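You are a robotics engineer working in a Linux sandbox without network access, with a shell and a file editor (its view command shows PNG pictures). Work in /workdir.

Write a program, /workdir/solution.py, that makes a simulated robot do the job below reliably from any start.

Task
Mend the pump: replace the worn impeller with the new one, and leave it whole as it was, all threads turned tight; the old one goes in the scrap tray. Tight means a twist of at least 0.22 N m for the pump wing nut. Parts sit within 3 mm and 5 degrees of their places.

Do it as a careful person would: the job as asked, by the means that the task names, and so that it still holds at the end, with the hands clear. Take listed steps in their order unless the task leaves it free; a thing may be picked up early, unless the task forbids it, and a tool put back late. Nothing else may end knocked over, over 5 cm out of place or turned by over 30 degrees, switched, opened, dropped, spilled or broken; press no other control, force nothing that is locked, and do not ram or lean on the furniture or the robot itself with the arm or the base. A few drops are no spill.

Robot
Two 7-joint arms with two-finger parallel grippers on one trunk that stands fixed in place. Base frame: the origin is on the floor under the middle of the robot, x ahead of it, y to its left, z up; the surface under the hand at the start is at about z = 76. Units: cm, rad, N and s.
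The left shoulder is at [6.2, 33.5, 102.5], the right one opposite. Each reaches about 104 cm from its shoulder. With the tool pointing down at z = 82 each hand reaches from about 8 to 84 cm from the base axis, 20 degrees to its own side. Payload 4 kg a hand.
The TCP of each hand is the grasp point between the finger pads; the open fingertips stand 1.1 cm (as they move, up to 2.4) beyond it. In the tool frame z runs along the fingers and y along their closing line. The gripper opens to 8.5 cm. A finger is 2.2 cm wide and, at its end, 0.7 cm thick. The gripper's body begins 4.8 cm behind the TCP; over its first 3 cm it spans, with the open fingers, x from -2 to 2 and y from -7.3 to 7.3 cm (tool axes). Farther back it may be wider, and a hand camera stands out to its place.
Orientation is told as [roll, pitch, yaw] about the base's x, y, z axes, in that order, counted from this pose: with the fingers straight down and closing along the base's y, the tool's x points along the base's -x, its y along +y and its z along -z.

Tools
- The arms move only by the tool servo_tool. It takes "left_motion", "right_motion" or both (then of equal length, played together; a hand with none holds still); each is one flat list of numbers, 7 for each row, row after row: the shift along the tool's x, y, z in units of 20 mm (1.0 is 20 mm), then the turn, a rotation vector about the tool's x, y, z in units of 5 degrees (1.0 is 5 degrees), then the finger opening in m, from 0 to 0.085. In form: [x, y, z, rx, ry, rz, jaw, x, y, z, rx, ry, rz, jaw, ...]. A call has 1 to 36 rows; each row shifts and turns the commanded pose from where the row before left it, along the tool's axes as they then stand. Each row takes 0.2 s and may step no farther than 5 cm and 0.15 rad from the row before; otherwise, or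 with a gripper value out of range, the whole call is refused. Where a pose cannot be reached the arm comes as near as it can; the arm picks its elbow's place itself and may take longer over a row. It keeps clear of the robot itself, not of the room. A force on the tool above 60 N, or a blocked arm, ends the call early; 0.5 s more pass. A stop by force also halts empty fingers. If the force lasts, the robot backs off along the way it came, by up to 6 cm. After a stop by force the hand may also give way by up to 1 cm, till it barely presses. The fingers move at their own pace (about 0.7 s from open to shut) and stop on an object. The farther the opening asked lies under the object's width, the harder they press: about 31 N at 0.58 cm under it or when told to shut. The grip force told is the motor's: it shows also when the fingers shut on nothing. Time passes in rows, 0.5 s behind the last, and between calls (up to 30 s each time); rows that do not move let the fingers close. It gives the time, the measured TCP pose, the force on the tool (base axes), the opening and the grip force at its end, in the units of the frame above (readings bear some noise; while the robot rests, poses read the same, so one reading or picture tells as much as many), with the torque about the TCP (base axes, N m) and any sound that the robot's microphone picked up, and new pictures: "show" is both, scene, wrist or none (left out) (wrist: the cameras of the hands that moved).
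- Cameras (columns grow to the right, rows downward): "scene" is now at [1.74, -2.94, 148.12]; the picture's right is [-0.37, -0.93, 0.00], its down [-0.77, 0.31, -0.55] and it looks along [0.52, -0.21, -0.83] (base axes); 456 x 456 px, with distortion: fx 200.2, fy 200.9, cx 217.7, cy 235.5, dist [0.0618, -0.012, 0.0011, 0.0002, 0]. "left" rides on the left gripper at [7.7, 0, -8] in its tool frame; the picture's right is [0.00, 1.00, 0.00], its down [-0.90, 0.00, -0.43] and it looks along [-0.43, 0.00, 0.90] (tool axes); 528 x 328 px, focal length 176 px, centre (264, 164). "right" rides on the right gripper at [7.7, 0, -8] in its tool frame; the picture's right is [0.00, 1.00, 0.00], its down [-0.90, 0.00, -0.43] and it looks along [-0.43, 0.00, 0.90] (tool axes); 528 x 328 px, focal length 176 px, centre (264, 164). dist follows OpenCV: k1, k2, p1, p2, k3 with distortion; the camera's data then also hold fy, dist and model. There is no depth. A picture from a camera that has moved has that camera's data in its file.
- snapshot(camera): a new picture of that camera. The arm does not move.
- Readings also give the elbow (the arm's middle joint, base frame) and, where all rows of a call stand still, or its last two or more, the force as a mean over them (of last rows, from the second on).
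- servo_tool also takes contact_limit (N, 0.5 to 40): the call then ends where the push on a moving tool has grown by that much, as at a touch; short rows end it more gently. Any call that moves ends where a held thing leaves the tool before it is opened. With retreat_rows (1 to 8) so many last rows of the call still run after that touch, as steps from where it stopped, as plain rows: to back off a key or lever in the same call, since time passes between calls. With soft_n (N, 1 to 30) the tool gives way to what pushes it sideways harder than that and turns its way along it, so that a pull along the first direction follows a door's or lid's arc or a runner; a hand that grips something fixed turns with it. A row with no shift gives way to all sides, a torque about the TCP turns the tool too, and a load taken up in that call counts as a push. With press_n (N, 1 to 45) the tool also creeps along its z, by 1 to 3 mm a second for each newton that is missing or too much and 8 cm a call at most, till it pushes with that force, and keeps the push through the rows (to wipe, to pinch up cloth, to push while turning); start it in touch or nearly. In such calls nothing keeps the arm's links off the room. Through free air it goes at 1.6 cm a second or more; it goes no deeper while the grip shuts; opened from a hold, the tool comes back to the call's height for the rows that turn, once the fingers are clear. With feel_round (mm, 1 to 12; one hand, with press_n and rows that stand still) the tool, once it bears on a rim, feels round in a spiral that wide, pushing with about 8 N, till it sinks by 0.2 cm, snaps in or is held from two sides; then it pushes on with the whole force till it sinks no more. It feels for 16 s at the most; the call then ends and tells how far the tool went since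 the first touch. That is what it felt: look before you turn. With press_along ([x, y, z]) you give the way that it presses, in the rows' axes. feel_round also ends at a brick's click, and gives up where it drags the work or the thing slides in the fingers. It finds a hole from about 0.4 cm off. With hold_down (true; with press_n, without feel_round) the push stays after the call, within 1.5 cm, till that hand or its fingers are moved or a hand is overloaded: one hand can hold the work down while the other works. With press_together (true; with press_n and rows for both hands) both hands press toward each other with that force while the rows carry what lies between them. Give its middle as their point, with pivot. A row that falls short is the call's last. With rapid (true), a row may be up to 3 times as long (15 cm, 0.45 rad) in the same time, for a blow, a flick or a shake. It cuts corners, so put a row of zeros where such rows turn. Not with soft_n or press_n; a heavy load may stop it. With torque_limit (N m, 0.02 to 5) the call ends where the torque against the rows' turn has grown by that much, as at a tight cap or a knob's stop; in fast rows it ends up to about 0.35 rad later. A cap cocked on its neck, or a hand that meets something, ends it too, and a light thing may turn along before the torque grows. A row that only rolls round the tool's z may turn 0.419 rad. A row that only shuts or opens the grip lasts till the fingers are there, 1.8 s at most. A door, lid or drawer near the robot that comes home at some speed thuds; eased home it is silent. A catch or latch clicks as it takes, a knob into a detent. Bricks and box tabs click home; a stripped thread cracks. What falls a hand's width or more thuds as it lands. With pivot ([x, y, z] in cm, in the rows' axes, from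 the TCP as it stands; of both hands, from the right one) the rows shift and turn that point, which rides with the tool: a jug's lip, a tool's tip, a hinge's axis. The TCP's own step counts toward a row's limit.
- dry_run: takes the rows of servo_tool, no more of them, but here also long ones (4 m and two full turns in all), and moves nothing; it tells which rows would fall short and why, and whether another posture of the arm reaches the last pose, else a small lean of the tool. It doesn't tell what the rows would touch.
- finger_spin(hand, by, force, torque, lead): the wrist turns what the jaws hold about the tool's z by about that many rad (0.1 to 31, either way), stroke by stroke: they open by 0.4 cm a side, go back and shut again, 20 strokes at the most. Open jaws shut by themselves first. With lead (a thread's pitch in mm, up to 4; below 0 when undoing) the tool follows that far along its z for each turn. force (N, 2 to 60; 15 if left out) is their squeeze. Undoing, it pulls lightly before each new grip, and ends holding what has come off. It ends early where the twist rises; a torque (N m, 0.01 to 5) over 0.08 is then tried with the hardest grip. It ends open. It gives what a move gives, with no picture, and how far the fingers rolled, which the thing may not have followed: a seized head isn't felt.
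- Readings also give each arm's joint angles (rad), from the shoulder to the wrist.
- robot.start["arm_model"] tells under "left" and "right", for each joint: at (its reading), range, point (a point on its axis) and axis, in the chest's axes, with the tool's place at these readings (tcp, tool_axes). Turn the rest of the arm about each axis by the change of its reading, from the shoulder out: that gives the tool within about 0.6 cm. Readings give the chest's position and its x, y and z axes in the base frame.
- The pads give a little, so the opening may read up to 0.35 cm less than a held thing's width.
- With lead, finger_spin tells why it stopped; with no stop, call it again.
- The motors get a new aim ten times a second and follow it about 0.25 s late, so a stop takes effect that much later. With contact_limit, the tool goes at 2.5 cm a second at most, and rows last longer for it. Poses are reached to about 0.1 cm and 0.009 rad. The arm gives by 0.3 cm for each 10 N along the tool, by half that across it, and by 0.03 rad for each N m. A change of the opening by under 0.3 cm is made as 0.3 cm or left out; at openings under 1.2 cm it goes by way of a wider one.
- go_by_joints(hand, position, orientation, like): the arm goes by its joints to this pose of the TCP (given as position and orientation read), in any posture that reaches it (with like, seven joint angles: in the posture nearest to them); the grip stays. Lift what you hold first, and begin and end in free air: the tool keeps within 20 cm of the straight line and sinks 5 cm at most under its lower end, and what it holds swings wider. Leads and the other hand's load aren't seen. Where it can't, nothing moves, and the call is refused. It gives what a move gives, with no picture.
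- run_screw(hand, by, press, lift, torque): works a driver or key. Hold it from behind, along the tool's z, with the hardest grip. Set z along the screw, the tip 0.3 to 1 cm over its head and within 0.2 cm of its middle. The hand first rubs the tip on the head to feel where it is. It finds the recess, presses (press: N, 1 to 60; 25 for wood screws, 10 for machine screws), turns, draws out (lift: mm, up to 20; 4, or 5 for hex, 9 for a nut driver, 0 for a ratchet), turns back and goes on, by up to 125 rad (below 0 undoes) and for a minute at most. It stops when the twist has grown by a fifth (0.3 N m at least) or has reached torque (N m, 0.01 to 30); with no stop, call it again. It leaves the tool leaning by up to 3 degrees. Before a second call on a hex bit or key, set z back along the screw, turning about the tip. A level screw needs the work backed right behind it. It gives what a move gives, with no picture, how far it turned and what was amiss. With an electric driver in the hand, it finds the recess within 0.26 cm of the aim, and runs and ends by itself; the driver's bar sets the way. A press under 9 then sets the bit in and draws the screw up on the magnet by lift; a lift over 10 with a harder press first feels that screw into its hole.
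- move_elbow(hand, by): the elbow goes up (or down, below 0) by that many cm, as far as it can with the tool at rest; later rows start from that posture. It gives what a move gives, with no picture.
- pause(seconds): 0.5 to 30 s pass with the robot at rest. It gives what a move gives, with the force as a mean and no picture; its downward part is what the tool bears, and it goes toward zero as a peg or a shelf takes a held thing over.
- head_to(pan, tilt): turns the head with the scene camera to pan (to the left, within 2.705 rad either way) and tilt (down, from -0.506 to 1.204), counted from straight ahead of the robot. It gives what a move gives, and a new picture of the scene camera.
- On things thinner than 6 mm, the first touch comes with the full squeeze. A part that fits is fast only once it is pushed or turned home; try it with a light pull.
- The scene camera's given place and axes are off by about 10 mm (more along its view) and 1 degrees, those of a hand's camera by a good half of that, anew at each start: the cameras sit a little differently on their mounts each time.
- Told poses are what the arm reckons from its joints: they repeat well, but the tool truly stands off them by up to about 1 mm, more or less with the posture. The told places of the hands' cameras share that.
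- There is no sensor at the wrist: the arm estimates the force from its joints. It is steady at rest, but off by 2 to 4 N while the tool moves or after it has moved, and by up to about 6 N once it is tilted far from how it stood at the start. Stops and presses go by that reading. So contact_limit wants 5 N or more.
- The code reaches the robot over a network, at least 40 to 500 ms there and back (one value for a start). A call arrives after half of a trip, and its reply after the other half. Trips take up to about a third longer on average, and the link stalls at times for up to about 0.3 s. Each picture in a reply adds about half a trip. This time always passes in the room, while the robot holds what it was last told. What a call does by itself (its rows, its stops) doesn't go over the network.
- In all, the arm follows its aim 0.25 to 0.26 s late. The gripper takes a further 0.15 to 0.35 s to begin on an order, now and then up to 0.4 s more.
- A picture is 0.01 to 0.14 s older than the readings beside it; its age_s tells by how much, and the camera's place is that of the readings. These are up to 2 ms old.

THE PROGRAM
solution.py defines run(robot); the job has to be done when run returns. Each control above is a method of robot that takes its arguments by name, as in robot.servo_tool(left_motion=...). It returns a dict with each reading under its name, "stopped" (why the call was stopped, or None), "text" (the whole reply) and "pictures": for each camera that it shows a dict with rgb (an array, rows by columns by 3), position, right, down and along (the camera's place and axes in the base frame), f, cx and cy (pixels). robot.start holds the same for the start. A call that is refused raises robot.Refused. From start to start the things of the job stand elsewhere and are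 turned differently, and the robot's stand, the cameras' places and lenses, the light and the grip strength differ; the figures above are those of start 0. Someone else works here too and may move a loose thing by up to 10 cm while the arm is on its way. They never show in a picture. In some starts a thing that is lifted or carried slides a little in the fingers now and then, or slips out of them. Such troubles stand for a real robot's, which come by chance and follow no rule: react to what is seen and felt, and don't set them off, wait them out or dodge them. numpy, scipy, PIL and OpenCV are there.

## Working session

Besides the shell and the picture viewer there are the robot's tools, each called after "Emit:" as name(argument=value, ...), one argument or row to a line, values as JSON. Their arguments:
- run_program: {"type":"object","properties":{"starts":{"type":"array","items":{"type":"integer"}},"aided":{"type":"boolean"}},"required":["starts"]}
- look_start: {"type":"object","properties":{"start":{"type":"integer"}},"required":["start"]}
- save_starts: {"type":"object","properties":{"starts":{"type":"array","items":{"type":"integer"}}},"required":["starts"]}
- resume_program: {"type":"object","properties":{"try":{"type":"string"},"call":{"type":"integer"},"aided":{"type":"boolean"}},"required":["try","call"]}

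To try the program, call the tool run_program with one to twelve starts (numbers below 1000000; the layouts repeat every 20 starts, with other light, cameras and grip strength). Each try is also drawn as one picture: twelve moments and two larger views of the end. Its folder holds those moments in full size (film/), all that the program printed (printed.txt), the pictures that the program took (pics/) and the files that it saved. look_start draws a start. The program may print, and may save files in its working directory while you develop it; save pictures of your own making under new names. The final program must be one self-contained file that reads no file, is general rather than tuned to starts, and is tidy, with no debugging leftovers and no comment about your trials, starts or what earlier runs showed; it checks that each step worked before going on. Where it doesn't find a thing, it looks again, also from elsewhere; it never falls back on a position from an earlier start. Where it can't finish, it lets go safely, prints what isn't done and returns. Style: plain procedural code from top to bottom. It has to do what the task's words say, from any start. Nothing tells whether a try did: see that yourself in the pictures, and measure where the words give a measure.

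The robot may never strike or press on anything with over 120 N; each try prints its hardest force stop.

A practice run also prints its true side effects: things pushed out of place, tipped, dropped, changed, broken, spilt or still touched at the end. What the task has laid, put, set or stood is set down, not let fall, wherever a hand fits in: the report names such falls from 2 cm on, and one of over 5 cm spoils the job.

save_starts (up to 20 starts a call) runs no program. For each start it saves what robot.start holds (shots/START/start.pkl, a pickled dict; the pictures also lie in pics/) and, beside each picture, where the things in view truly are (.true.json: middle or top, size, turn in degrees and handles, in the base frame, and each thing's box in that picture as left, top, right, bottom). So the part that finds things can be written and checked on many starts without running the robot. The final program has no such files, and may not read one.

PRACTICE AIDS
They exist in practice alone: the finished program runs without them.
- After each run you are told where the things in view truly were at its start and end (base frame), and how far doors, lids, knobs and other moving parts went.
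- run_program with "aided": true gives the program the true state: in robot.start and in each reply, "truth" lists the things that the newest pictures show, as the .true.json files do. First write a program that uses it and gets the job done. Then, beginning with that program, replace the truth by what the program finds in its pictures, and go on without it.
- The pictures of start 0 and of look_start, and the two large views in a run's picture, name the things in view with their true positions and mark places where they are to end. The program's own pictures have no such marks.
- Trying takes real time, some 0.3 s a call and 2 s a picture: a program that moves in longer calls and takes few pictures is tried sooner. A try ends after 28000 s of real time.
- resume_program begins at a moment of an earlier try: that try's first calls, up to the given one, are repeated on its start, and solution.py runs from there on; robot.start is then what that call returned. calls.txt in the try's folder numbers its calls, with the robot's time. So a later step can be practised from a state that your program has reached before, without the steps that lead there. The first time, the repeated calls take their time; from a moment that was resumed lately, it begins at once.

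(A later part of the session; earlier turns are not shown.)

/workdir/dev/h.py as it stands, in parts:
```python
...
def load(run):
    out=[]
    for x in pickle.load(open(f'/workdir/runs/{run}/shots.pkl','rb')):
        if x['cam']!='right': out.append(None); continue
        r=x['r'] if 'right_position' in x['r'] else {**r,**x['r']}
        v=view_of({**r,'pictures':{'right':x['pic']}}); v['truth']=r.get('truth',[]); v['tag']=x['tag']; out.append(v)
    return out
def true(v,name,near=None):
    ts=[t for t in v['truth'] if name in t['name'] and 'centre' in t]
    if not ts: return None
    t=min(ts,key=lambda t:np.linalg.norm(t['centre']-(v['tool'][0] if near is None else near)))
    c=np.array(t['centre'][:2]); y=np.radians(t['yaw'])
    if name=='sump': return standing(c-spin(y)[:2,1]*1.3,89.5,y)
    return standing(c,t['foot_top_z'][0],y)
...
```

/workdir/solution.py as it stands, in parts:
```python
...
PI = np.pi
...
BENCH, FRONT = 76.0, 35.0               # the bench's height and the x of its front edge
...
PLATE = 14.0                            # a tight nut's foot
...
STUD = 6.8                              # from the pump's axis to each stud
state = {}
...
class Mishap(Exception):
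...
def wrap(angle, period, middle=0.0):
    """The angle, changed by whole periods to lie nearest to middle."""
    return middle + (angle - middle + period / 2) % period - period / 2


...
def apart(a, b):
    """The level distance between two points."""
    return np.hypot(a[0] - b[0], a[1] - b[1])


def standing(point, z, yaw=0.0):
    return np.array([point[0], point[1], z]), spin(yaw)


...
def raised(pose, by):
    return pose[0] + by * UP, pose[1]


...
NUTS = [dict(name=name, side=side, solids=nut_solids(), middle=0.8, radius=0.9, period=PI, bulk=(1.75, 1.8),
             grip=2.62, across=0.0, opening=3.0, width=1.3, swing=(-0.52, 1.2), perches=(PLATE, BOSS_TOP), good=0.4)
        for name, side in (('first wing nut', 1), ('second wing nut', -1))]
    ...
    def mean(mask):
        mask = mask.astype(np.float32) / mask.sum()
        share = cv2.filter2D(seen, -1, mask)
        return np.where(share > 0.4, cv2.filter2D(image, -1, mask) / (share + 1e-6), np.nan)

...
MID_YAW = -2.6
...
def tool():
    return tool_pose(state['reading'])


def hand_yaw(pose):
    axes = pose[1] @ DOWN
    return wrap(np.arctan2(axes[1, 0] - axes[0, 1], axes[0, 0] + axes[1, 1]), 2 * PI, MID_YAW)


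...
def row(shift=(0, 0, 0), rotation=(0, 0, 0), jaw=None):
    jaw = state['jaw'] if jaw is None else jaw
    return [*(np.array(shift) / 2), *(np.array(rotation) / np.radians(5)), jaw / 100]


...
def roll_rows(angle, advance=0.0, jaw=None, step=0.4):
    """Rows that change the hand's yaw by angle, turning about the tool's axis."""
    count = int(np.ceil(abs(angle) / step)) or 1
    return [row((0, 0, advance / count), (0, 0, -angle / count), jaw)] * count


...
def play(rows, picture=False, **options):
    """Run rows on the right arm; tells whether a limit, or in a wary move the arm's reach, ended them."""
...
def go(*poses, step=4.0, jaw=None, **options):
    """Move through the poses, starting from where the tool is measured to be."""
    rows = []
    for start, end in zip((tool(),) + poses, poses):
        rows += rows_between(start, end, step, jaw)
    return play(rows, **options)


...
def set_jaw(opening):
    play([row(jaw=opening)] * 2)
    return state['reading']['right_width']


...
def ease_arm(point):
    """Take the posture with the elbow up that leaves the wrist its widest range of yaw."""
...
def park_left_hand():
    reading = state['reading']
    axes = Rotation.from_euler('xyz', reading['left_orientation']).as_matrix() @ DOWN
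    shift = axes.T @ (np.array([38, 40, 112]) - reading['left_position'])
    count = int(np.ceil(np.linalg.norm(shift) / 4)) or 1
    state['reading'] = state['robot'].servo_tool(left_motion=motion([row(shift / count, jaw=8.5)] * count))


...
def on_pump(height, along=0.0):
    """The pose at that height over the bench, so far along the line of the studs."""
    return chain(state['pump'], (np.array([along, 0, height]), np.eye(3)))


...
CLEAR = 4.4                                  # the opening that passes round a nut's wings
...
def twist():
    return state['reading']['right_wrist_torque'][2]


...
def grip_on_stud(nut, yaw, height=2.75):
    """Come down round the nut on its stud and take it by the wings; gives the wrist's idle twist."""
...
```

Emit:
resume_program(
  try="035_start25",
  call=448,
)

```text
start 25: the program ran to its end; ended at 1077 s after 38 calls; force stops 0; side effects: none; picture: runs/036_start25/film.png
truly, at the start (base frame, cm): new impeller middle [45.1, -37.5, 77.4], turned -118.0 degrees; strainer cover middle [53.0, -17.5, 90.8], turned -90.0 degrees; pump wing nut middle [53.0, -10.7, 90.9], turned -90.0 degrees; pump wing nut middle [53.0, -24.3, 90.9], turned -90.0 degrees; scrap tray top [71.9, -33.4, 76.4], turned -54.0 degrees; plant label middle [74.2, 9.0, 122.8], turned -92.0 degrees; plant label middle [74.2, 12.0, 122.8], turned -87.0 degrees; labels drawer middle [75.6, 9.2, 123.9], slid to 0.0 (shut 0.0, open 11.2); seed tin middle [73.3, 10.5, 129.6], turned -90.0 degrees; zinnia drawer middle [75.6, 9.2, 130.1], slid to 0.0 (shut 0.0, open 11.2); spare sump pump middle [54.3, -17.5, 83.4], turned -90.0 degrees; sunflower drawer middle [75.6, 19.7, 123.9], slid to 0.0 (shut 0.0, open 11.2);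 can press ram middle [78.8, -25.0, 121.1], slid to -0.0 (shut 0.0, open 13.0); pump leaflet middle [73.7, 1.8, 89.3], turned -89.0 degrees
truly, at the end (base frame, cm): new impeller middle [53.0, -17.5, 88.7], turned -91.0 degrees; strainer cover middle [53.0, -17.5, 90.8], turned -90.0 degrees; pump wing nut middle [53.1, -10.7, 90.9], turned -52.0 degrees; pump wing nut middle [52.9, -24.3, 90.9], turned -88.0 degrees; worn impeller middle [71.2, -33.5, 77.8], turned 60.0 degrees; scrap tray top [71.9, -33.4, 76.4], turned -54.0 degrees; spare sump pump middle [54.3, -17.5, 83.4], turned -91.0 degrees; pump leaflet middle [73.7, 1.8, 89.3], turned -89.0 degrees; can press ram middle [78.8, -25.0, 121.1], slid to -0.0 (shut 0.0, open 13.0); scrap tray middle [71.9, -33.4, 77.1], turned -54.0 degrees; plant label middle [74.2, 9.0, 122.8], turned -92.0 degrees; seed tin middle [73.3, 31.5, 123.4], turned -91.0 degrees; plant label middle [74.2, 12.0, 122.8], turned -87.0 degrees; labels drawer middle [75.6, 9.2, 123.9], slid to 0.0 (shut 0.0, open 11.2); marigold drawer middle [75.6, 30.2, 123.9], slid to 0.0 (shut 0.0, open 11.2); oily rag middle [58.0, 43.9, 76.7], its own corners [[45.7, 55.1, 76.5], [45.9, 34.3, 76.3], [69.6, 32.0, 76.3], [70.2, 55.7, 76.5]], 85% lying open
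truly, parts that move: labels drawer slides from 0 (shut) to 112 (open) mm: 0 at the start, 0 to 0 on the way, 0 at the end; zinnia drawer slides from 0 (shut) to 112 (open) mm: 0 at the start, 0 to 0 on the way, 0 at the end; sunflower drawer slides from 0 (shut) to 112 (open) mm: 0 at the start, 0 to 0 on the way, 0 at the end; can press ram slides from 0 (shut) to 130 (open) mm: -0 at the start, -0 to -0 on the way, -0 at the end; boot dryer timer dial turns from 0 (shut) to 120 (open) degrees: 0 at the start, 0 to 0 on the way, 0 at the end; marigold drawer slides from 0 (shut) to 112 (open) mm: 0 at the start, 0 to 0 on the way, 0 at the end
first wing nut [ 53.  -24.3  90. ]
1.1deg:0.12 2.3deg:0.16 3.6deg:0.19 5.0deg:0.18 6.4deg:0.22 8.2deg:0.17 9.6deg:0.23 10.9deg:0.15 12.3deg:0.13 13.8deg:0.30 15.5deg:0.15 16.5deg:0.12 18.0deg:0.15 19.4deg:0.25
second wing nut [ 53.  -10.7  90. ]
1.1deg:0.21 2.3deg:0.11 3.7deg:0.17 5.0deg:0.27 6.7deg:0.23 7.8deg:0.21 9.4deg:0.11 10.8deg:0.20 12.3deg:0.29 13.7deg:0.40 15.2deg:0.12 16.7deg:0.25 17.8deg:0.18 19.5deg:0.19
```

```bash
cd /workdir
cat > dev/x8.py <<'E'


def true_yaw(point):
    play([row()], picture=True)
    t = [x for x in state['reading'].get('truth', []) if 'wing nut' in x.get('name', '')]
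    t = [x for x in t if apart(x['middle'], point) < 2]
    return t[0].get('turn', t[0].get('turned')) if t else None


def many(n=8):
    v = []
    for _ in range(n):
        play([row()])
        v.append(twist())
    return np.array(v)


def run(robot):
    state.update(robot=robot, reading=robot.start, jaw=8.5, held=None, tried=[], at={}, calibrated=True, mount=np.zeros(6),
                 pump=standing((53.0, -17.5), BENCH, -PI / 2), strokes={nut['name']: 0 for nut in NUTS})
    print('free', many().round(2))
    play([row()], picture=True)
    print([x for x in state['reading'].get('truth', []) if 'nut' in str(x)][:1])
    for nut, wings in ((NUTS[1], np.radians(-48)),):
        p = on_pump(PLATE, nut['side'] * STUD)[0]
        idle = grip_on_stud(nut, wrap(wings, PI, MID_YAW))
        print('idle', idle, 'gripped', many().round(2), true_yaw(p))
        y0 = hand_yaw(tool())
        for k in range(30):
            play(roll_rows(-0.05) + [row()] * 2)
            first = twist()
            v = many(6)
            r = robot.pause(seconds=2)
            print(f"{np.degrees(y0 - hand_yaw(tool())):5.1f} jaw {state['reading']['right_width']:.2f} first {first:.2f} then", v.round(2), f"mean {v.mean():.2f} pause {r['right_wrist_torque'][2]:.2f} nut", true_yaw(p))
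            if v.mean() - idle > 0.66: break
        set_jaw(CLEAR); print('open', many().round(2), true_yaw(p)); go(raised(tool(), 6))
E
cat dev/final_v5.py dev/x8.py > solution.py; python3 - <<'E'
import json,glob
f=sorted(glob.glob('/workdir/shots/*/pics/*right*.true.json'))[0]
print(f); print(open(f).read()[:900])
E
```

```text
/workdir/shots/0/pics/000_right.true.json
{"time_s": 0.0, "things": [{"name": "new impeller", "centre": [39.8, -21.4, 77.4], "size": [7.2, 7.2, 2.8], "yaw": -78.0, "tilt": 0, "foot_top_z": [76.0, 78.8], "box": [285, 119, 310, 143]}, {"name": "strainer cover", "centre": [53.0, -17.5, 90.8], "size": [15.8, 12.4, 2.6], "yaw": -90.0, "tilt": 0, "foot_top_z": [89.5, 92.1], "box": [286, 174, 349, 216]}, {"name": "pump wing nut", "centre": [53.0, -10.7, 90.9], "size": [3.5, 1.3, 1.8], "yaw": -90.0, "tilt": 0, "foot_top_z": [90.0, 91.8], "box": [340, 194, 354, 202]}, {"name": "pump wing nut", "centre": [53.0, -24.3, 90.9], "size": [3.5, 1.3, 1.8], "yaw": -90.0, "tilt": 0, "foot_top_z": [90.0, 91.8], "box": [285, 194, 299, 202]}, {"name": "scrap tray", "top": [49.2, -40.5, 76.4], "size": [12.0, 9.4], "yaw": 88.0}, {"name": "plant label", "centre": [74.2, 12.0, 122.8], "size": [1.6, 8.2, 0.2], "yaw": -87.0, "tilt": 0, "foot_top_z": [122.7
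```

```bash
cd /workdir; sed -i "s/x\['middle'\]/x['centre']/; s/t\[0\].get('turn', t\[0\].get('turned'))/t[0]['yaw']/" dev/x8.py; cat dev/final_v5.py dev/x8.py > solution.py; python3 -m py_compile solution.py
```

```text
(no output)
```

Emit:
resume_program(
  try="035_start25",
  call=448,
  aided=true,
)

```text
start 25: the program ran to its end; ended at 1312 s after 275 calls; force stops 0; side effects: none; picture: runs/037_start25/film.png
truly, at the start (base frame, cm): new impeller middle [45.1, -37.5, 77.4], turned -118.0 degrees; strainer cover middle [53.0, -17.5, 90.8], turned -90.0 degrees; pump wing nut middle [53.0, -10.7, 90.9], turned -90.0 degrees; pump wing nut middle [53.0, -24.3, 90.9], turned -90.0 degrees; scrap tray top [71.9, -33.4, 76.4], turned -54.0 degrees; plant label middle [74.2, 9.0, 122.8], turned -92.0 degrees; plant label middle [74.2, 12.0, 122.8], turned -87.0 degrees; labels drawer middle [75.6, 9.2, 123.9], slid to 0.0 (shut 0.0, open 11.2); seed tin middle [73.3, 10.5, 129.6], turned -90.0 degrees; zinnia drawer middle [75.6, 9.2, 130.1], slid to 0.0 (shut 0.0, open 11.2); spare sump pump middle [54.3, -17.5, 83.4], turned -90.0 degrees; sunflower drawer middle [75.6, 19.7, 123.9], slid to 0.0 (shut 0.0, open 11.2); can press ram middle [78.8, -25.0, 121.1], slid to -0.0 (shut 0.0, open 13.0); pump leaflet middle [73.7, 1.8, 89.3], turned -89.0 degrees
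truly, at the end (base frame, cm): new impeller middle [53.0, -17.5, 88.7], turned -92.0 degrees; strainer cover middle [53.0, -17.5, 90.8], turned -91.0 degrees; pump wing nut middle [53.1, -10.7, 90.9], turned -98.0 degrees; pump wing nut middle [52.8, -24.3, 90.9], turned -87.0 degrees; worn impeller middle [71.2, -33.5, 77.8], turned 60.0 degrees; scrap tray top [71.9, -33.4, 76.4], turned -54.0 degrees; spare sump pump middle [54.2, -17.5, 83.4], turned -92.0 degrees; pump leaflet middle [73.7, 1.8, 89.3], turned -89.0 degrees; can press ram middle [78.8, -25.0, 121.1], slid to -0.0 (shut 0.0, open 13.0); scrap tray middle [71.9, -33.4, 77.1], turned -54.0 degrees; plant label middle [74.2, 9.0, 122.8], turned -92.0 degrees; seed tin middle [73.3, 31.5, 123.4], turned -91.0 degrees; plant label middle [74.2, 12.0, 122.8], turned -87.0 degrees; labels drawer middle [75.6, 9.2, 123.9], slid to 0.0 (shut 0.0, open 11.2); marigold drawer middle [75.6, 30.2, 123.9], slid to 0.0 (shut 0.0, open 11.2); oily rag middle [58.0, 43.9, 76.7], its own corners [[45.7, 55.1, 76.5], [45.9, 34.3, 76.3], [69.6, 32.0, 76.3], [70.2, 55.7, 76.5]], 85% lying open
truly, parts that move: labels drawer slides from 0 (shut) to 112 (open) mm: 0 at the start, 0 to 0 on the way, 0 at the end; zinnia drawer slides from 0 (shut) to 112 (open) mm: 0 at the start, 0 to 0 on the way, 0 at the end; sunflower drawer slides from 0 (shut) to 112 (open) mm: 0 at the start, 0 to 0 on the way, 0 at the end; can press ram slides from 0 (shut) to 130 (open) mm: -0 at the start, -0 to -0 on the way, -0 at the end; marigold drawer slides from 0 (shut) to 112 (open) mm: 0 at the start, 0 to 0 on the way, 0 at the end
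.0
  5.4 jaw 1.37 first 0.54 then [0.45 0.42 0.38 0.41 0.4  0.33] mean 0.40 pause 0.34 nut -50.0
  8.5 jaw 1.37 first 0.41 then [0.32 0.26 0.23 0.29 0.25 0.25] mean 0.27 pause 0.21 nut -50.0
 11.3 jaw 1.41 first 0.43 then [0.33 0.34 0.35 0.28 0.33 0.34] mean 0.33 pause 0.29 nut -51.0
 14.0 jaw 1.41 first 0.40 then [0.32 0.35 0.29 0.25 0.31 0.29] mean 0.30 pause 0.29 nut -51.0
 17.1 jaw 1.44 first 0.34 then [0.26 0.23 0.28 0.23 0.23 0.27] mean 0.25 pause 0.24 nut -52.0
 20.0 jaw 1.44 first 0.29 then [0.19 0.2  0.17 0.21 0.19 0.14] mean 0.18 pause 0.14 nut -52.0
 22.6 jaw 1.48 first 0.34 then [0.3  0.26 0.28 0.27 0.25 0.24] mean 0.27 pause 0.22 nut -52.0
 25.5 jaw 1.48 first 0.35 then [0.28 0.26 0.29 0.3  0.24 0.29] mean 0.28 pause 0.23 nut -53.0
 28.6 jaw 1.48 first 0.25 then [0.23 0.26 0.2  0.23 0.2  0.21] mean 0.22 pause 0.20 nut -53.0
 31.3 jaw 1.48 first 0.47 then [0.32 0.32 0.39 0.3  0.34 0.32] mean 0.33 pause 0.25 nut -54.0
 34.1 jaw 1.48 first 0.37 then [0.51 0.29 0.38 0.26 0.31 0.21] mean 0.33 pause 0.35 nut -56.0
 36.7 jaw 1.48 first 0.38 then [0.47 0.35 0.31 0.29 0.33 0.4 ] mean 0.36 pause 0.23 nut -59.0
 39.6 jaw 1.48 first 0.32 then [0.47 0.29 0.33 0.19 0.22 0.13] mean 0.27 pause 0.10 nut -62.0
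 42.6 jaw 1.48 first 0.76 then [0.66 0.58 0.52 0.49 0.35 0.47] mean 0.51 pause 0.41 nut -65.0
 45.4 jaw 1.48 first 0.73 then [0.48 0.6  0.52 0.39 0.35 0.42] mean 0.46 pause 0.37 nut -67.0
 48.2 jaw 1.48 first 0.71 then [0.41 0.56 0.34 0.3  0.5  0.29] mean 0.40 pause 0.40 nut -70.0
 51.2 jaw 1.48 first 0.58 then [0.69 0.61 0.55 0.36 0.43 0.39] mean 0.51 pause 0.34 nut -73.0
 53.9 jaw 1.48 first 0.63 then [0.56 0.54 0.48 0.61 0.39 0.4 ] mean 0.50 pause 0.48 nut -76.0
 56.7 jaw 1.48 first 0.62 then [0.7  0.64 0.61 0.37 0.35 0.38] mean 0.51 pause 0.30 nut -78.0
 59.5 jaw 1.48 first 0.81 then [0.8  0.73 0.53 0.66 0.64 0.45] mean 0.64 pause 0.51 nut -81.0
 62.5 jaw 1.48 first 0.92 then [0.8  0.73 0.49 0.46 0.41 0.55] mean 0.57 pause 0.39 nut -84.0
 65.3 jaw 1.48 first 0.85 then [0.81 0.71 0.53 0.48 0.45 0.42] mean 0.57 pause 0.36 nut -87.0
 68.2 jaw 1.48 first 0.92 then [0.89 0.65 0.61 0.57 0.63 0.53] mean 0.65 pause 0.47 nut -90.0
 71.0 jaw 1.48 first 0.79 then [0.87 0.59 0.55 0.54 0.63 0.47] mean 0.61 pause 0.43 nut -92.0
 73.9 jaw 1.48 first 0.85 then [0.79 0.6  0.56 0.64 0.57 0.51] mean 0.61 pause 0.54 nut -95.0
 76.7 jaw 1.48 first 0.80 then [0.86 0.72 0.62 0.55 0.61 0.64] mean 0.67 pause 0.43 nut -98.0
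open [0.17 0.17 0.16 0.17 0.17 0.17 0.16 0.17] -98.0
```

```bash
cd /workdir
head -8 runs/037_start25/printed.txt | cut -c1-300
cat > dev/x9.py <<'E'
import pickle


def truths(point):
    T = state['reading'].get('truth', [])
    t = [x['yaw'] for x in T if 'wing nut' in x['name'] and apart(x['centre'], point) < 2]
    p = [x['yaw'] for x in T if 'sump pump' in x['name'] or 'cover' in x['name']]
    return (t[0] if t else np.nan), (p[0] if p else np.nan)


def run(robot):
    state.update(robot=robot, reading=robot.start, jaw=8.5, held=None, tried=[], at={}, calibrated=True, mount=np.zeros(6),
                 pump=standing((53.0, PUMP_Y), BENCH, -PI / 2), strokes={nut['name']: 0 for nut in NUTS})
    data = []
    for nut, wings in zip(NUTS, WINGS):
        p = on_pump(PLATE, nut['side'] * STUD)[0]
        idle = grip_on_stud(nut, wrap(np.radians(wings), PI, MID_YAW))
        y0 = hand_yaw(tool())
        for sign, n in ((1, 60), (-1, 140)):
            for k in range(n):
                play(roll_rows(0.03 * sign), picture=k % 2 == 0)
                a, b = truths(p) if k % 2 == 0 else (np.nan, np.nan)
                data.append((nut['side'], sign, np.degrees(hand_yaw(tool()) - y0), twist(), state['reading']['right_width'], a, b))
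                if sign < 0 and k > 10 and np.mean([d[3] for d in data[-6:]]) > 0.85 or hand_yaw(tool()) < -5.2: break
        set_jaw(CLEAR); print('idle', idle, 'open', twist()); go(raised(tool(), 6))
    pickle.dump(np.array(data), open('curve.pkl', 'wb'))
E
(cat dev/final_v5.py dev/x9.py; echo "PUMP_Y=-17.5; WINGS=(-90,-90)") > solution.py
```

```text
free [0.01 0.01 0.01 0.01 0.01 0.01 0.01 0.01]
[{'name': 'pump wing nut', 'centre': [53.1, -10.7, 90.9], 'size': [3.5, 1.3, 1.8], 'yaw': -48.0, 'tilt': 0, 'foot_top_z': [90.0, 91.8]}]
idle 0.0 gripped [ 0.01 -0.09 -0.04 -0.07 -0.08 -0.06 -0.03 -0.02] -48.0
  2.7 jaw 1.33 first 0.34 then [0.31 0.25 0.21 0.25 0.23 0.23] mean 0.25 pause 0.28 nut -49.0
  5.4 jaw 1.37 first 0.54 then [0.45 0.42 0.38 0.41 0.4  0.33] mean 0.40 pause 0.34 nut -50.0
  8.5 jaw 1.37 first 0.41 then [0.32 0.26 0.23 0.29 0.25 0.25] mean 0.27 pause 0.21 nut -50.0
 11.3 jaw 1.41 first 0.43 then [0.33 0.34 0.35 0.28 0.33 0.34] mean 0.33 pause 0.29 nut -51.0
 14.0 jaw 1.41 first 0.40 then [0.32 0.35 0.29 0.25 0.31 0.29] mean 0.30 pause 0.29 nut -51.0
```

Emit:
resume_program(
  try="035_start25",
  call=2,
  aided=true,
)

```text
start 25: the program ran to its end; ended at 324 s after 348 calls; force stops 0; side effects: none; picture: runs/038_start25/film.png
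truly, at the start (base frame, cm): new impeller middle [45.1, -37.5, 77.4], turned -118.0 degrees; strainer cover middle [53.0, -17.5, 90.8], turned -90.0 degrees; pump wing nut middle [53.0, -10.7, 90.9], turned -90.0 degrees; pump wing nut middle [53.0, -24.3, 90.9], turned -90.0 degrees; scrap tray top [71.9, -33.4, 76.4], turned -54.0 degrees; plant label middle [74.2, 9.0, 122.8], turned -92.0 degrees; plant label middle [74.2, 12.0, 122.8], turned -87.0 degrees; labels drawer middle [75.6, 9.2, 123.9], slid to 0.0 (shut 0.0, open 11.2); seed tin middle [73.3, 10.5, 129.6], turned -90.0 degrees; zinnia drawer middle [75.6, 9.2, 130.1], slid to 0.0 (shut 0.0, open 11.2); spare sump pump middle [54.3, -17.5, 83.4], turned -90.0 degrees; sunflower drawer middle [75.6, 19.7, 123.9], slid to 0.0 (shut 0.0, open 11.2); can press ram middle [78.8, -25.0, 121.1], slid to -0.0 (shut 0.0, open 13.0); pump leaflet middle [73.7, 1.8, 89.3], turned -89.0 degrees
truly, at the end (base frame, cm): new impeller middle [45.1, -37.5, 77.4], turned -118.0 degrees; strainer cover middle [53.0, -17.5, 90.8], turned -91.0 degrees; pump wing nut middle [53.1, -10.7, 90.9], turned -144.0 degrees; pump wing nut middle [53.0, -24.3, 90.9], turned -145.0 degrees; scrap tray top [71.9, -33.4, 76.4], turned -54.0 degrees; spare sump pump middle [54.3, -17.5, 83.4], turned -91.0 degrees; pump leaflet middle [73.7, 1.8, 89.3], turned -89.0 degrees; scrap tray middle [71.9, -33.4, 77.1], turned -54.0 degrees; can press ram middle [78.8, -25.0, 121.1], slid to -0.0 (shut 0.0, open 13.0); plant label middle [74.2, 9.0, 122.8], turned -92.0 degrees; seed tin middle [73.3, 31.5, 123.4], turned -91.0 degrees; plant label middle [74.2, 12.0, 122.8], turned -87.0 degrees; labels drawer middle [75.6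, 9.2, 123.9], slid to 0.0 (shut 0.0, open 11.2); marigold drawer middle [75.6, 30.2, 123.9], slid to 0.0 (shut 0.0, open 11.2); oily rag middle [58.0, 43.9, 76.7], its own corners [[45.7, 55.1, 76.5], [45.9, 34.3, 76.3], [69.6, 32.0, 76.3], [70.2, 55.7, 76.5]], 85% lying open; seed tin middle [73.3, 21.0, 123.4], turned -87.0 degrees
truly, parts that move: labels drawer slides from 0 (shut) to 112 (open) mm: 0 at the start, 0 to 0 on the way, 0 at the end; zinnia drawer slides from 0 (shut) to 112 (open) mm: 0 at the start, 0 to 0 on the way, 0 at the end; sunflower drawer slides from 0 (shut) to 112 (open) mm: 0 at the start, 0 to 0 on the way, 0 at the end; can press ram slides from 0 (shut) to 130 (open) mm: -0 at the start, -0 to -0 on the way, -0 at the end; marigold drawer slides from 0 (shut) to 112 (open) mm: 0 at the start, 0 to 0 on the way, 0 at the end
idle -0.04 open 0.09
idle 0.18 open 0.01
```

```bash
cd /workdir; (cat dev/final_v5.py dev/x9.py; echo "PUMP_Y=-17.5; WINGS=(-87,-48)") > solution.py
```

```text
(no output)
```

Emit:
resume_program(
  try="035_start25",
  call=448,
  aided=true,
)

```text
start 25: the program ran to its end; ended at 1292 s after 310 calls; force stops 0; side effects: none; picture: runs/039_start25/film.png
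truly, at the start (base frame, cm): new impeller middle [45.1, -37.5, 77.4], turned -118.0 degrees; strainer cover middle [53.0, -17.5, 90.8], turned -90.0 degrees; pump wing nut middle [53.0, -10.7, 90.9], turned -90.0 degrees; pump wing nut middle [53.0, -24.3, 90.9], turned -90.0 degrees; scrap tray top [71.9, -33.4, 76.4], turned -54.0 degrees; plant label middle [74.2, 9.0, 122.8], turned -92.0 degrees; plant label middle [74.2, 12.0, 122.8], turned -87.0 degrees; labels drawer middle [75.6, 9.2, 123.9], slid to 0.0 (shut 0.0, open 11.2); seed tin middle [73.3, 10.5, 129.6], turned -90.0 degrees; zinnia drawer middle [75.6, 9.2, 130.1], slid to 0.0 (shut 0.0, open 11.2); spare sump pump middle [54.3, -17.5, 83.4], turned -90.0 degrees; sunflower drawer middle [75.6, 19.7, 123.9], slid to 0.0 (shut 0.0, open 11.2); can press ram middle [78.8, -25.0, 121.1], slid to -0.0 (shut 0.0, open 13.0); pump leaflet middle [73.7, 1.8, 89.3], turned -89.0 degrees
truly, at the end (base frame, cm): new impeller middle [53.0, -17.5, 88.7], turned -91.0 degrees; strainer cover middle [53.0, -17.5, 90.8], turned -91.0 degrees; pump wing nut middle [53.1, -10.7, 90.9], turned -79.0 degrees; pump wing nut middle [52.9, -24.3, 90.9], turned -100.0 degrees; worn impeller middle [71.2, -33.5, 77.8], turned 60.0 degrees; scrap tray top [71.9, -33.4, 76.4], turned -54.0 degrees; spare sump pump middle [54.3, -17.5, 83.4], turned -91.0 degrees; pump leaflet middle [73.7, 1.8, 89.3], turned -89.0 degrees; scrap tray middle [71.9, -33.4, 77.1], turned -54.0 degrees; can press ram middle [78.8, -25.0, 121.1], slid to -0.0 (shut 0.0, open 13.0); plant label middle [74.2, 9.0, 122.8], turned -92.0 degrees; seed tin middle [73.3, 31.5, 123.4], turned -91.0 degrees; plant label middle [74.2, 12.0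, 122.8], turned -87.0 degrees; labels drawer middle [75.6, 9.2, 123.9], slid to 0.0 (shut 0.0, open 11.2); marigold drawer middle [75.6, 30.2, 123.9], slid to 0.0 (shut 0.0, open 11.2); oily rag middle [58.0, 43.9, 76.7], its own corners [[45.7, 55.1, 76.5], [45.9, 34.3, 76.3], [69.6, 32.0, 76.3], [70.2, 55.7, 76.5]], 85% lying open
truly, parts that move: labels drawer slides from 0 (shut) to 112 (open) mm: 0 at the start, 0 to 0 on the way, 0 at the end; zinnia drawer slides from 0 (shut) to 112 (open) mm: 0 at the start, 0 to 0 on the way, 0 at the end; sunflower drawer slides from 0 (shut) to 112 (open) mm: 0 at the start, 0 to 0 on the way, 0 at the end; can press ram slides from 0 (shut) to 130 (open) mm: -0 at the start, -0 to -0 on the way, -0 at the end; marigold drawer slides from 0 (shut) to 112 (open) mm: 0 at the start, 0 to 0 on the way, 0 at the end
idle 0.12 open -0.17
idle 0.13 open 0.13
```

```bash
cd /workdir; cp dev/final_v5.py solution.py; cat > dev/curve.py <<'E'
import pickle, numpy as np, cv2, sys
runs=sys.argv[1:]
W,H=640,330
img=np.full((H*len(runs),W*2,3),255,np.uint8)
for i,r in enumerate(runs):
    D=pickle.load(open(f'/workdir/runs/{r}/curve.pkl','rb'))
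    for j,side in enumerate((1,-1)):
        d=D[D[:,0]==side]; k=np.arange(len(d)); ok=np.isfinite(d[:,5])
        nut=np.interp(k,k[ok],np.degrees(np.unwrap(np.radians(d[ok,5]))))
        x0=-160 if nut.min()<-120 else -120
        X=lambda a:int(j*W+40+(a-x0)/160*(W-50)); Y=lambda t:int(i*H+H-20-(t+0.7)/1.8*(H-30))
        for t in np.arange(-0.6,1.11,0.2):
            cv2.line(img,(X(x0),Y(t)),(X(x0+160),Y(t)),(220,220,220) if abs(t)>.01 else (0,0,0),1); cv2.putText(img,f'{t:.1f}',(j*W+2,Y(t)+4),0,0.4,(0,0,0))
        for a in range(x0,x0+161,20):
            cv2.line(img,(X(a),Y(-0.7)),(X(a),Y(1.1)),(220,220,220),1); cv2.putText(img,f'{a}',(X(a)-14,i*H+H-5),0,0.4,(0,0,0))
        for a,row in zip(nut,d):
            cv2.circle(img,(X(a),Y(row[3])),3 if row[4]>1.45 else 2,(0,0,220) if row[1]<0 else (200,80,0),-1 if row[4]>1.45 else 1)
        cv2.putText(img,f'{r} side {side}',(j*W+300,i*H+25),0,0.5,(0,0,0))
cv2.imwrite('/workdir/dev/a.png',img)
E
python3 dev/curve.py 038_start25 039_start25
```

```text
(no output)
```

View /workdir/dev/a.png

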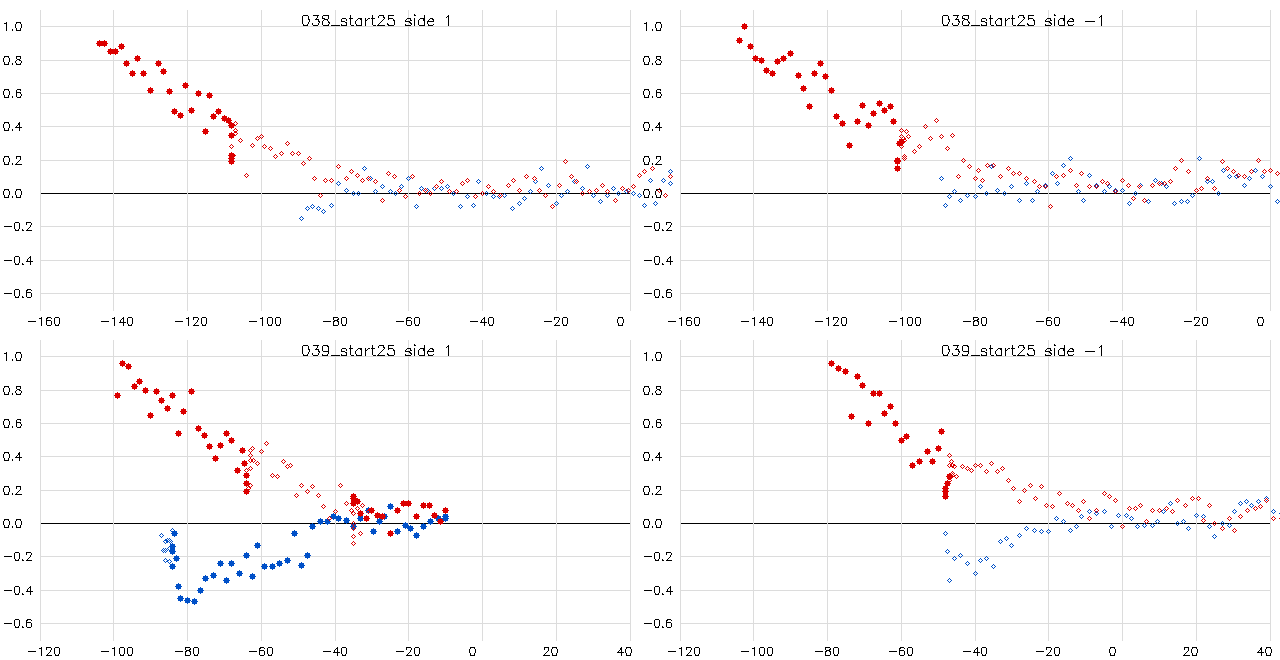

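```bash
cd /workdir
cat > dev/x10.py <<'E'
import pickle


def truths(point):
    T = state['reading'].get('truth', [])
    t = [x['yaw'] for x in T if 'wing nut' in x['name'] and apart(x['centre'], point) < 2.5]
    p = [x['yaw'] for x in T if 'sump pump' in x['name'] or 'cover' in x['name']]
    return (t[0] if t else np.nan), (p[0] if p else np.nan)


def run(robot):
    state.update(robot=robot, reading=robot.start, jaw=8.5, held=None, tried=[], at={}, calibrated=True, mount=np.zeros(6),
                 strokes={nut['name']: 0 for nut in NUTS})
    data = []
    park_left_hand(); ease_arm([46, -26, 112])
    for nut in NUTS:
        play([row()], picture=True)
        c = [x for x in state['reading']['truth'] if 'cover' in x['name']][0]
        state['pump'] = standing(c['centre'], BENCH, np.radians(c['yaw']))
        p = on_pump(PLATE, nut['side'] * STUD)[0]
        idle = grip_on_stud(nut, wrap(np.radians(c['yaw']), PI, MID_YAW + 0.3))
        force = state['reading']['right_gripper_force']
        play(roll_rows(0.5, step=0.2))
        y0 = hand_yaw(tool())
        for k in range(32):
            play(roll_rows(-0.1) + [row()] * 2, picture=True)
            a, b = truths(p)
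            data.append((nut['side'], force, np.degrees(hand_yaw(tool()) - y0), twist(), state['reading']['right_width'], a, b))
            if 'crack' in state['reading']['text']: print('CRACK', data[-1])
            if abs(b - c['yaw']) > 3.5 or hand_yaw(tool()) < -5.1: break
        set_jaw(CLEAR); go(raised(tool(), 6)); ease_arm([46, -26, 112])
    pickle.dump(np.array(data), open('curve.pkl', 'wb'))
E
cat dev/final_v5.py dev/x10.py > solution.py
```

```text
(no output)
```

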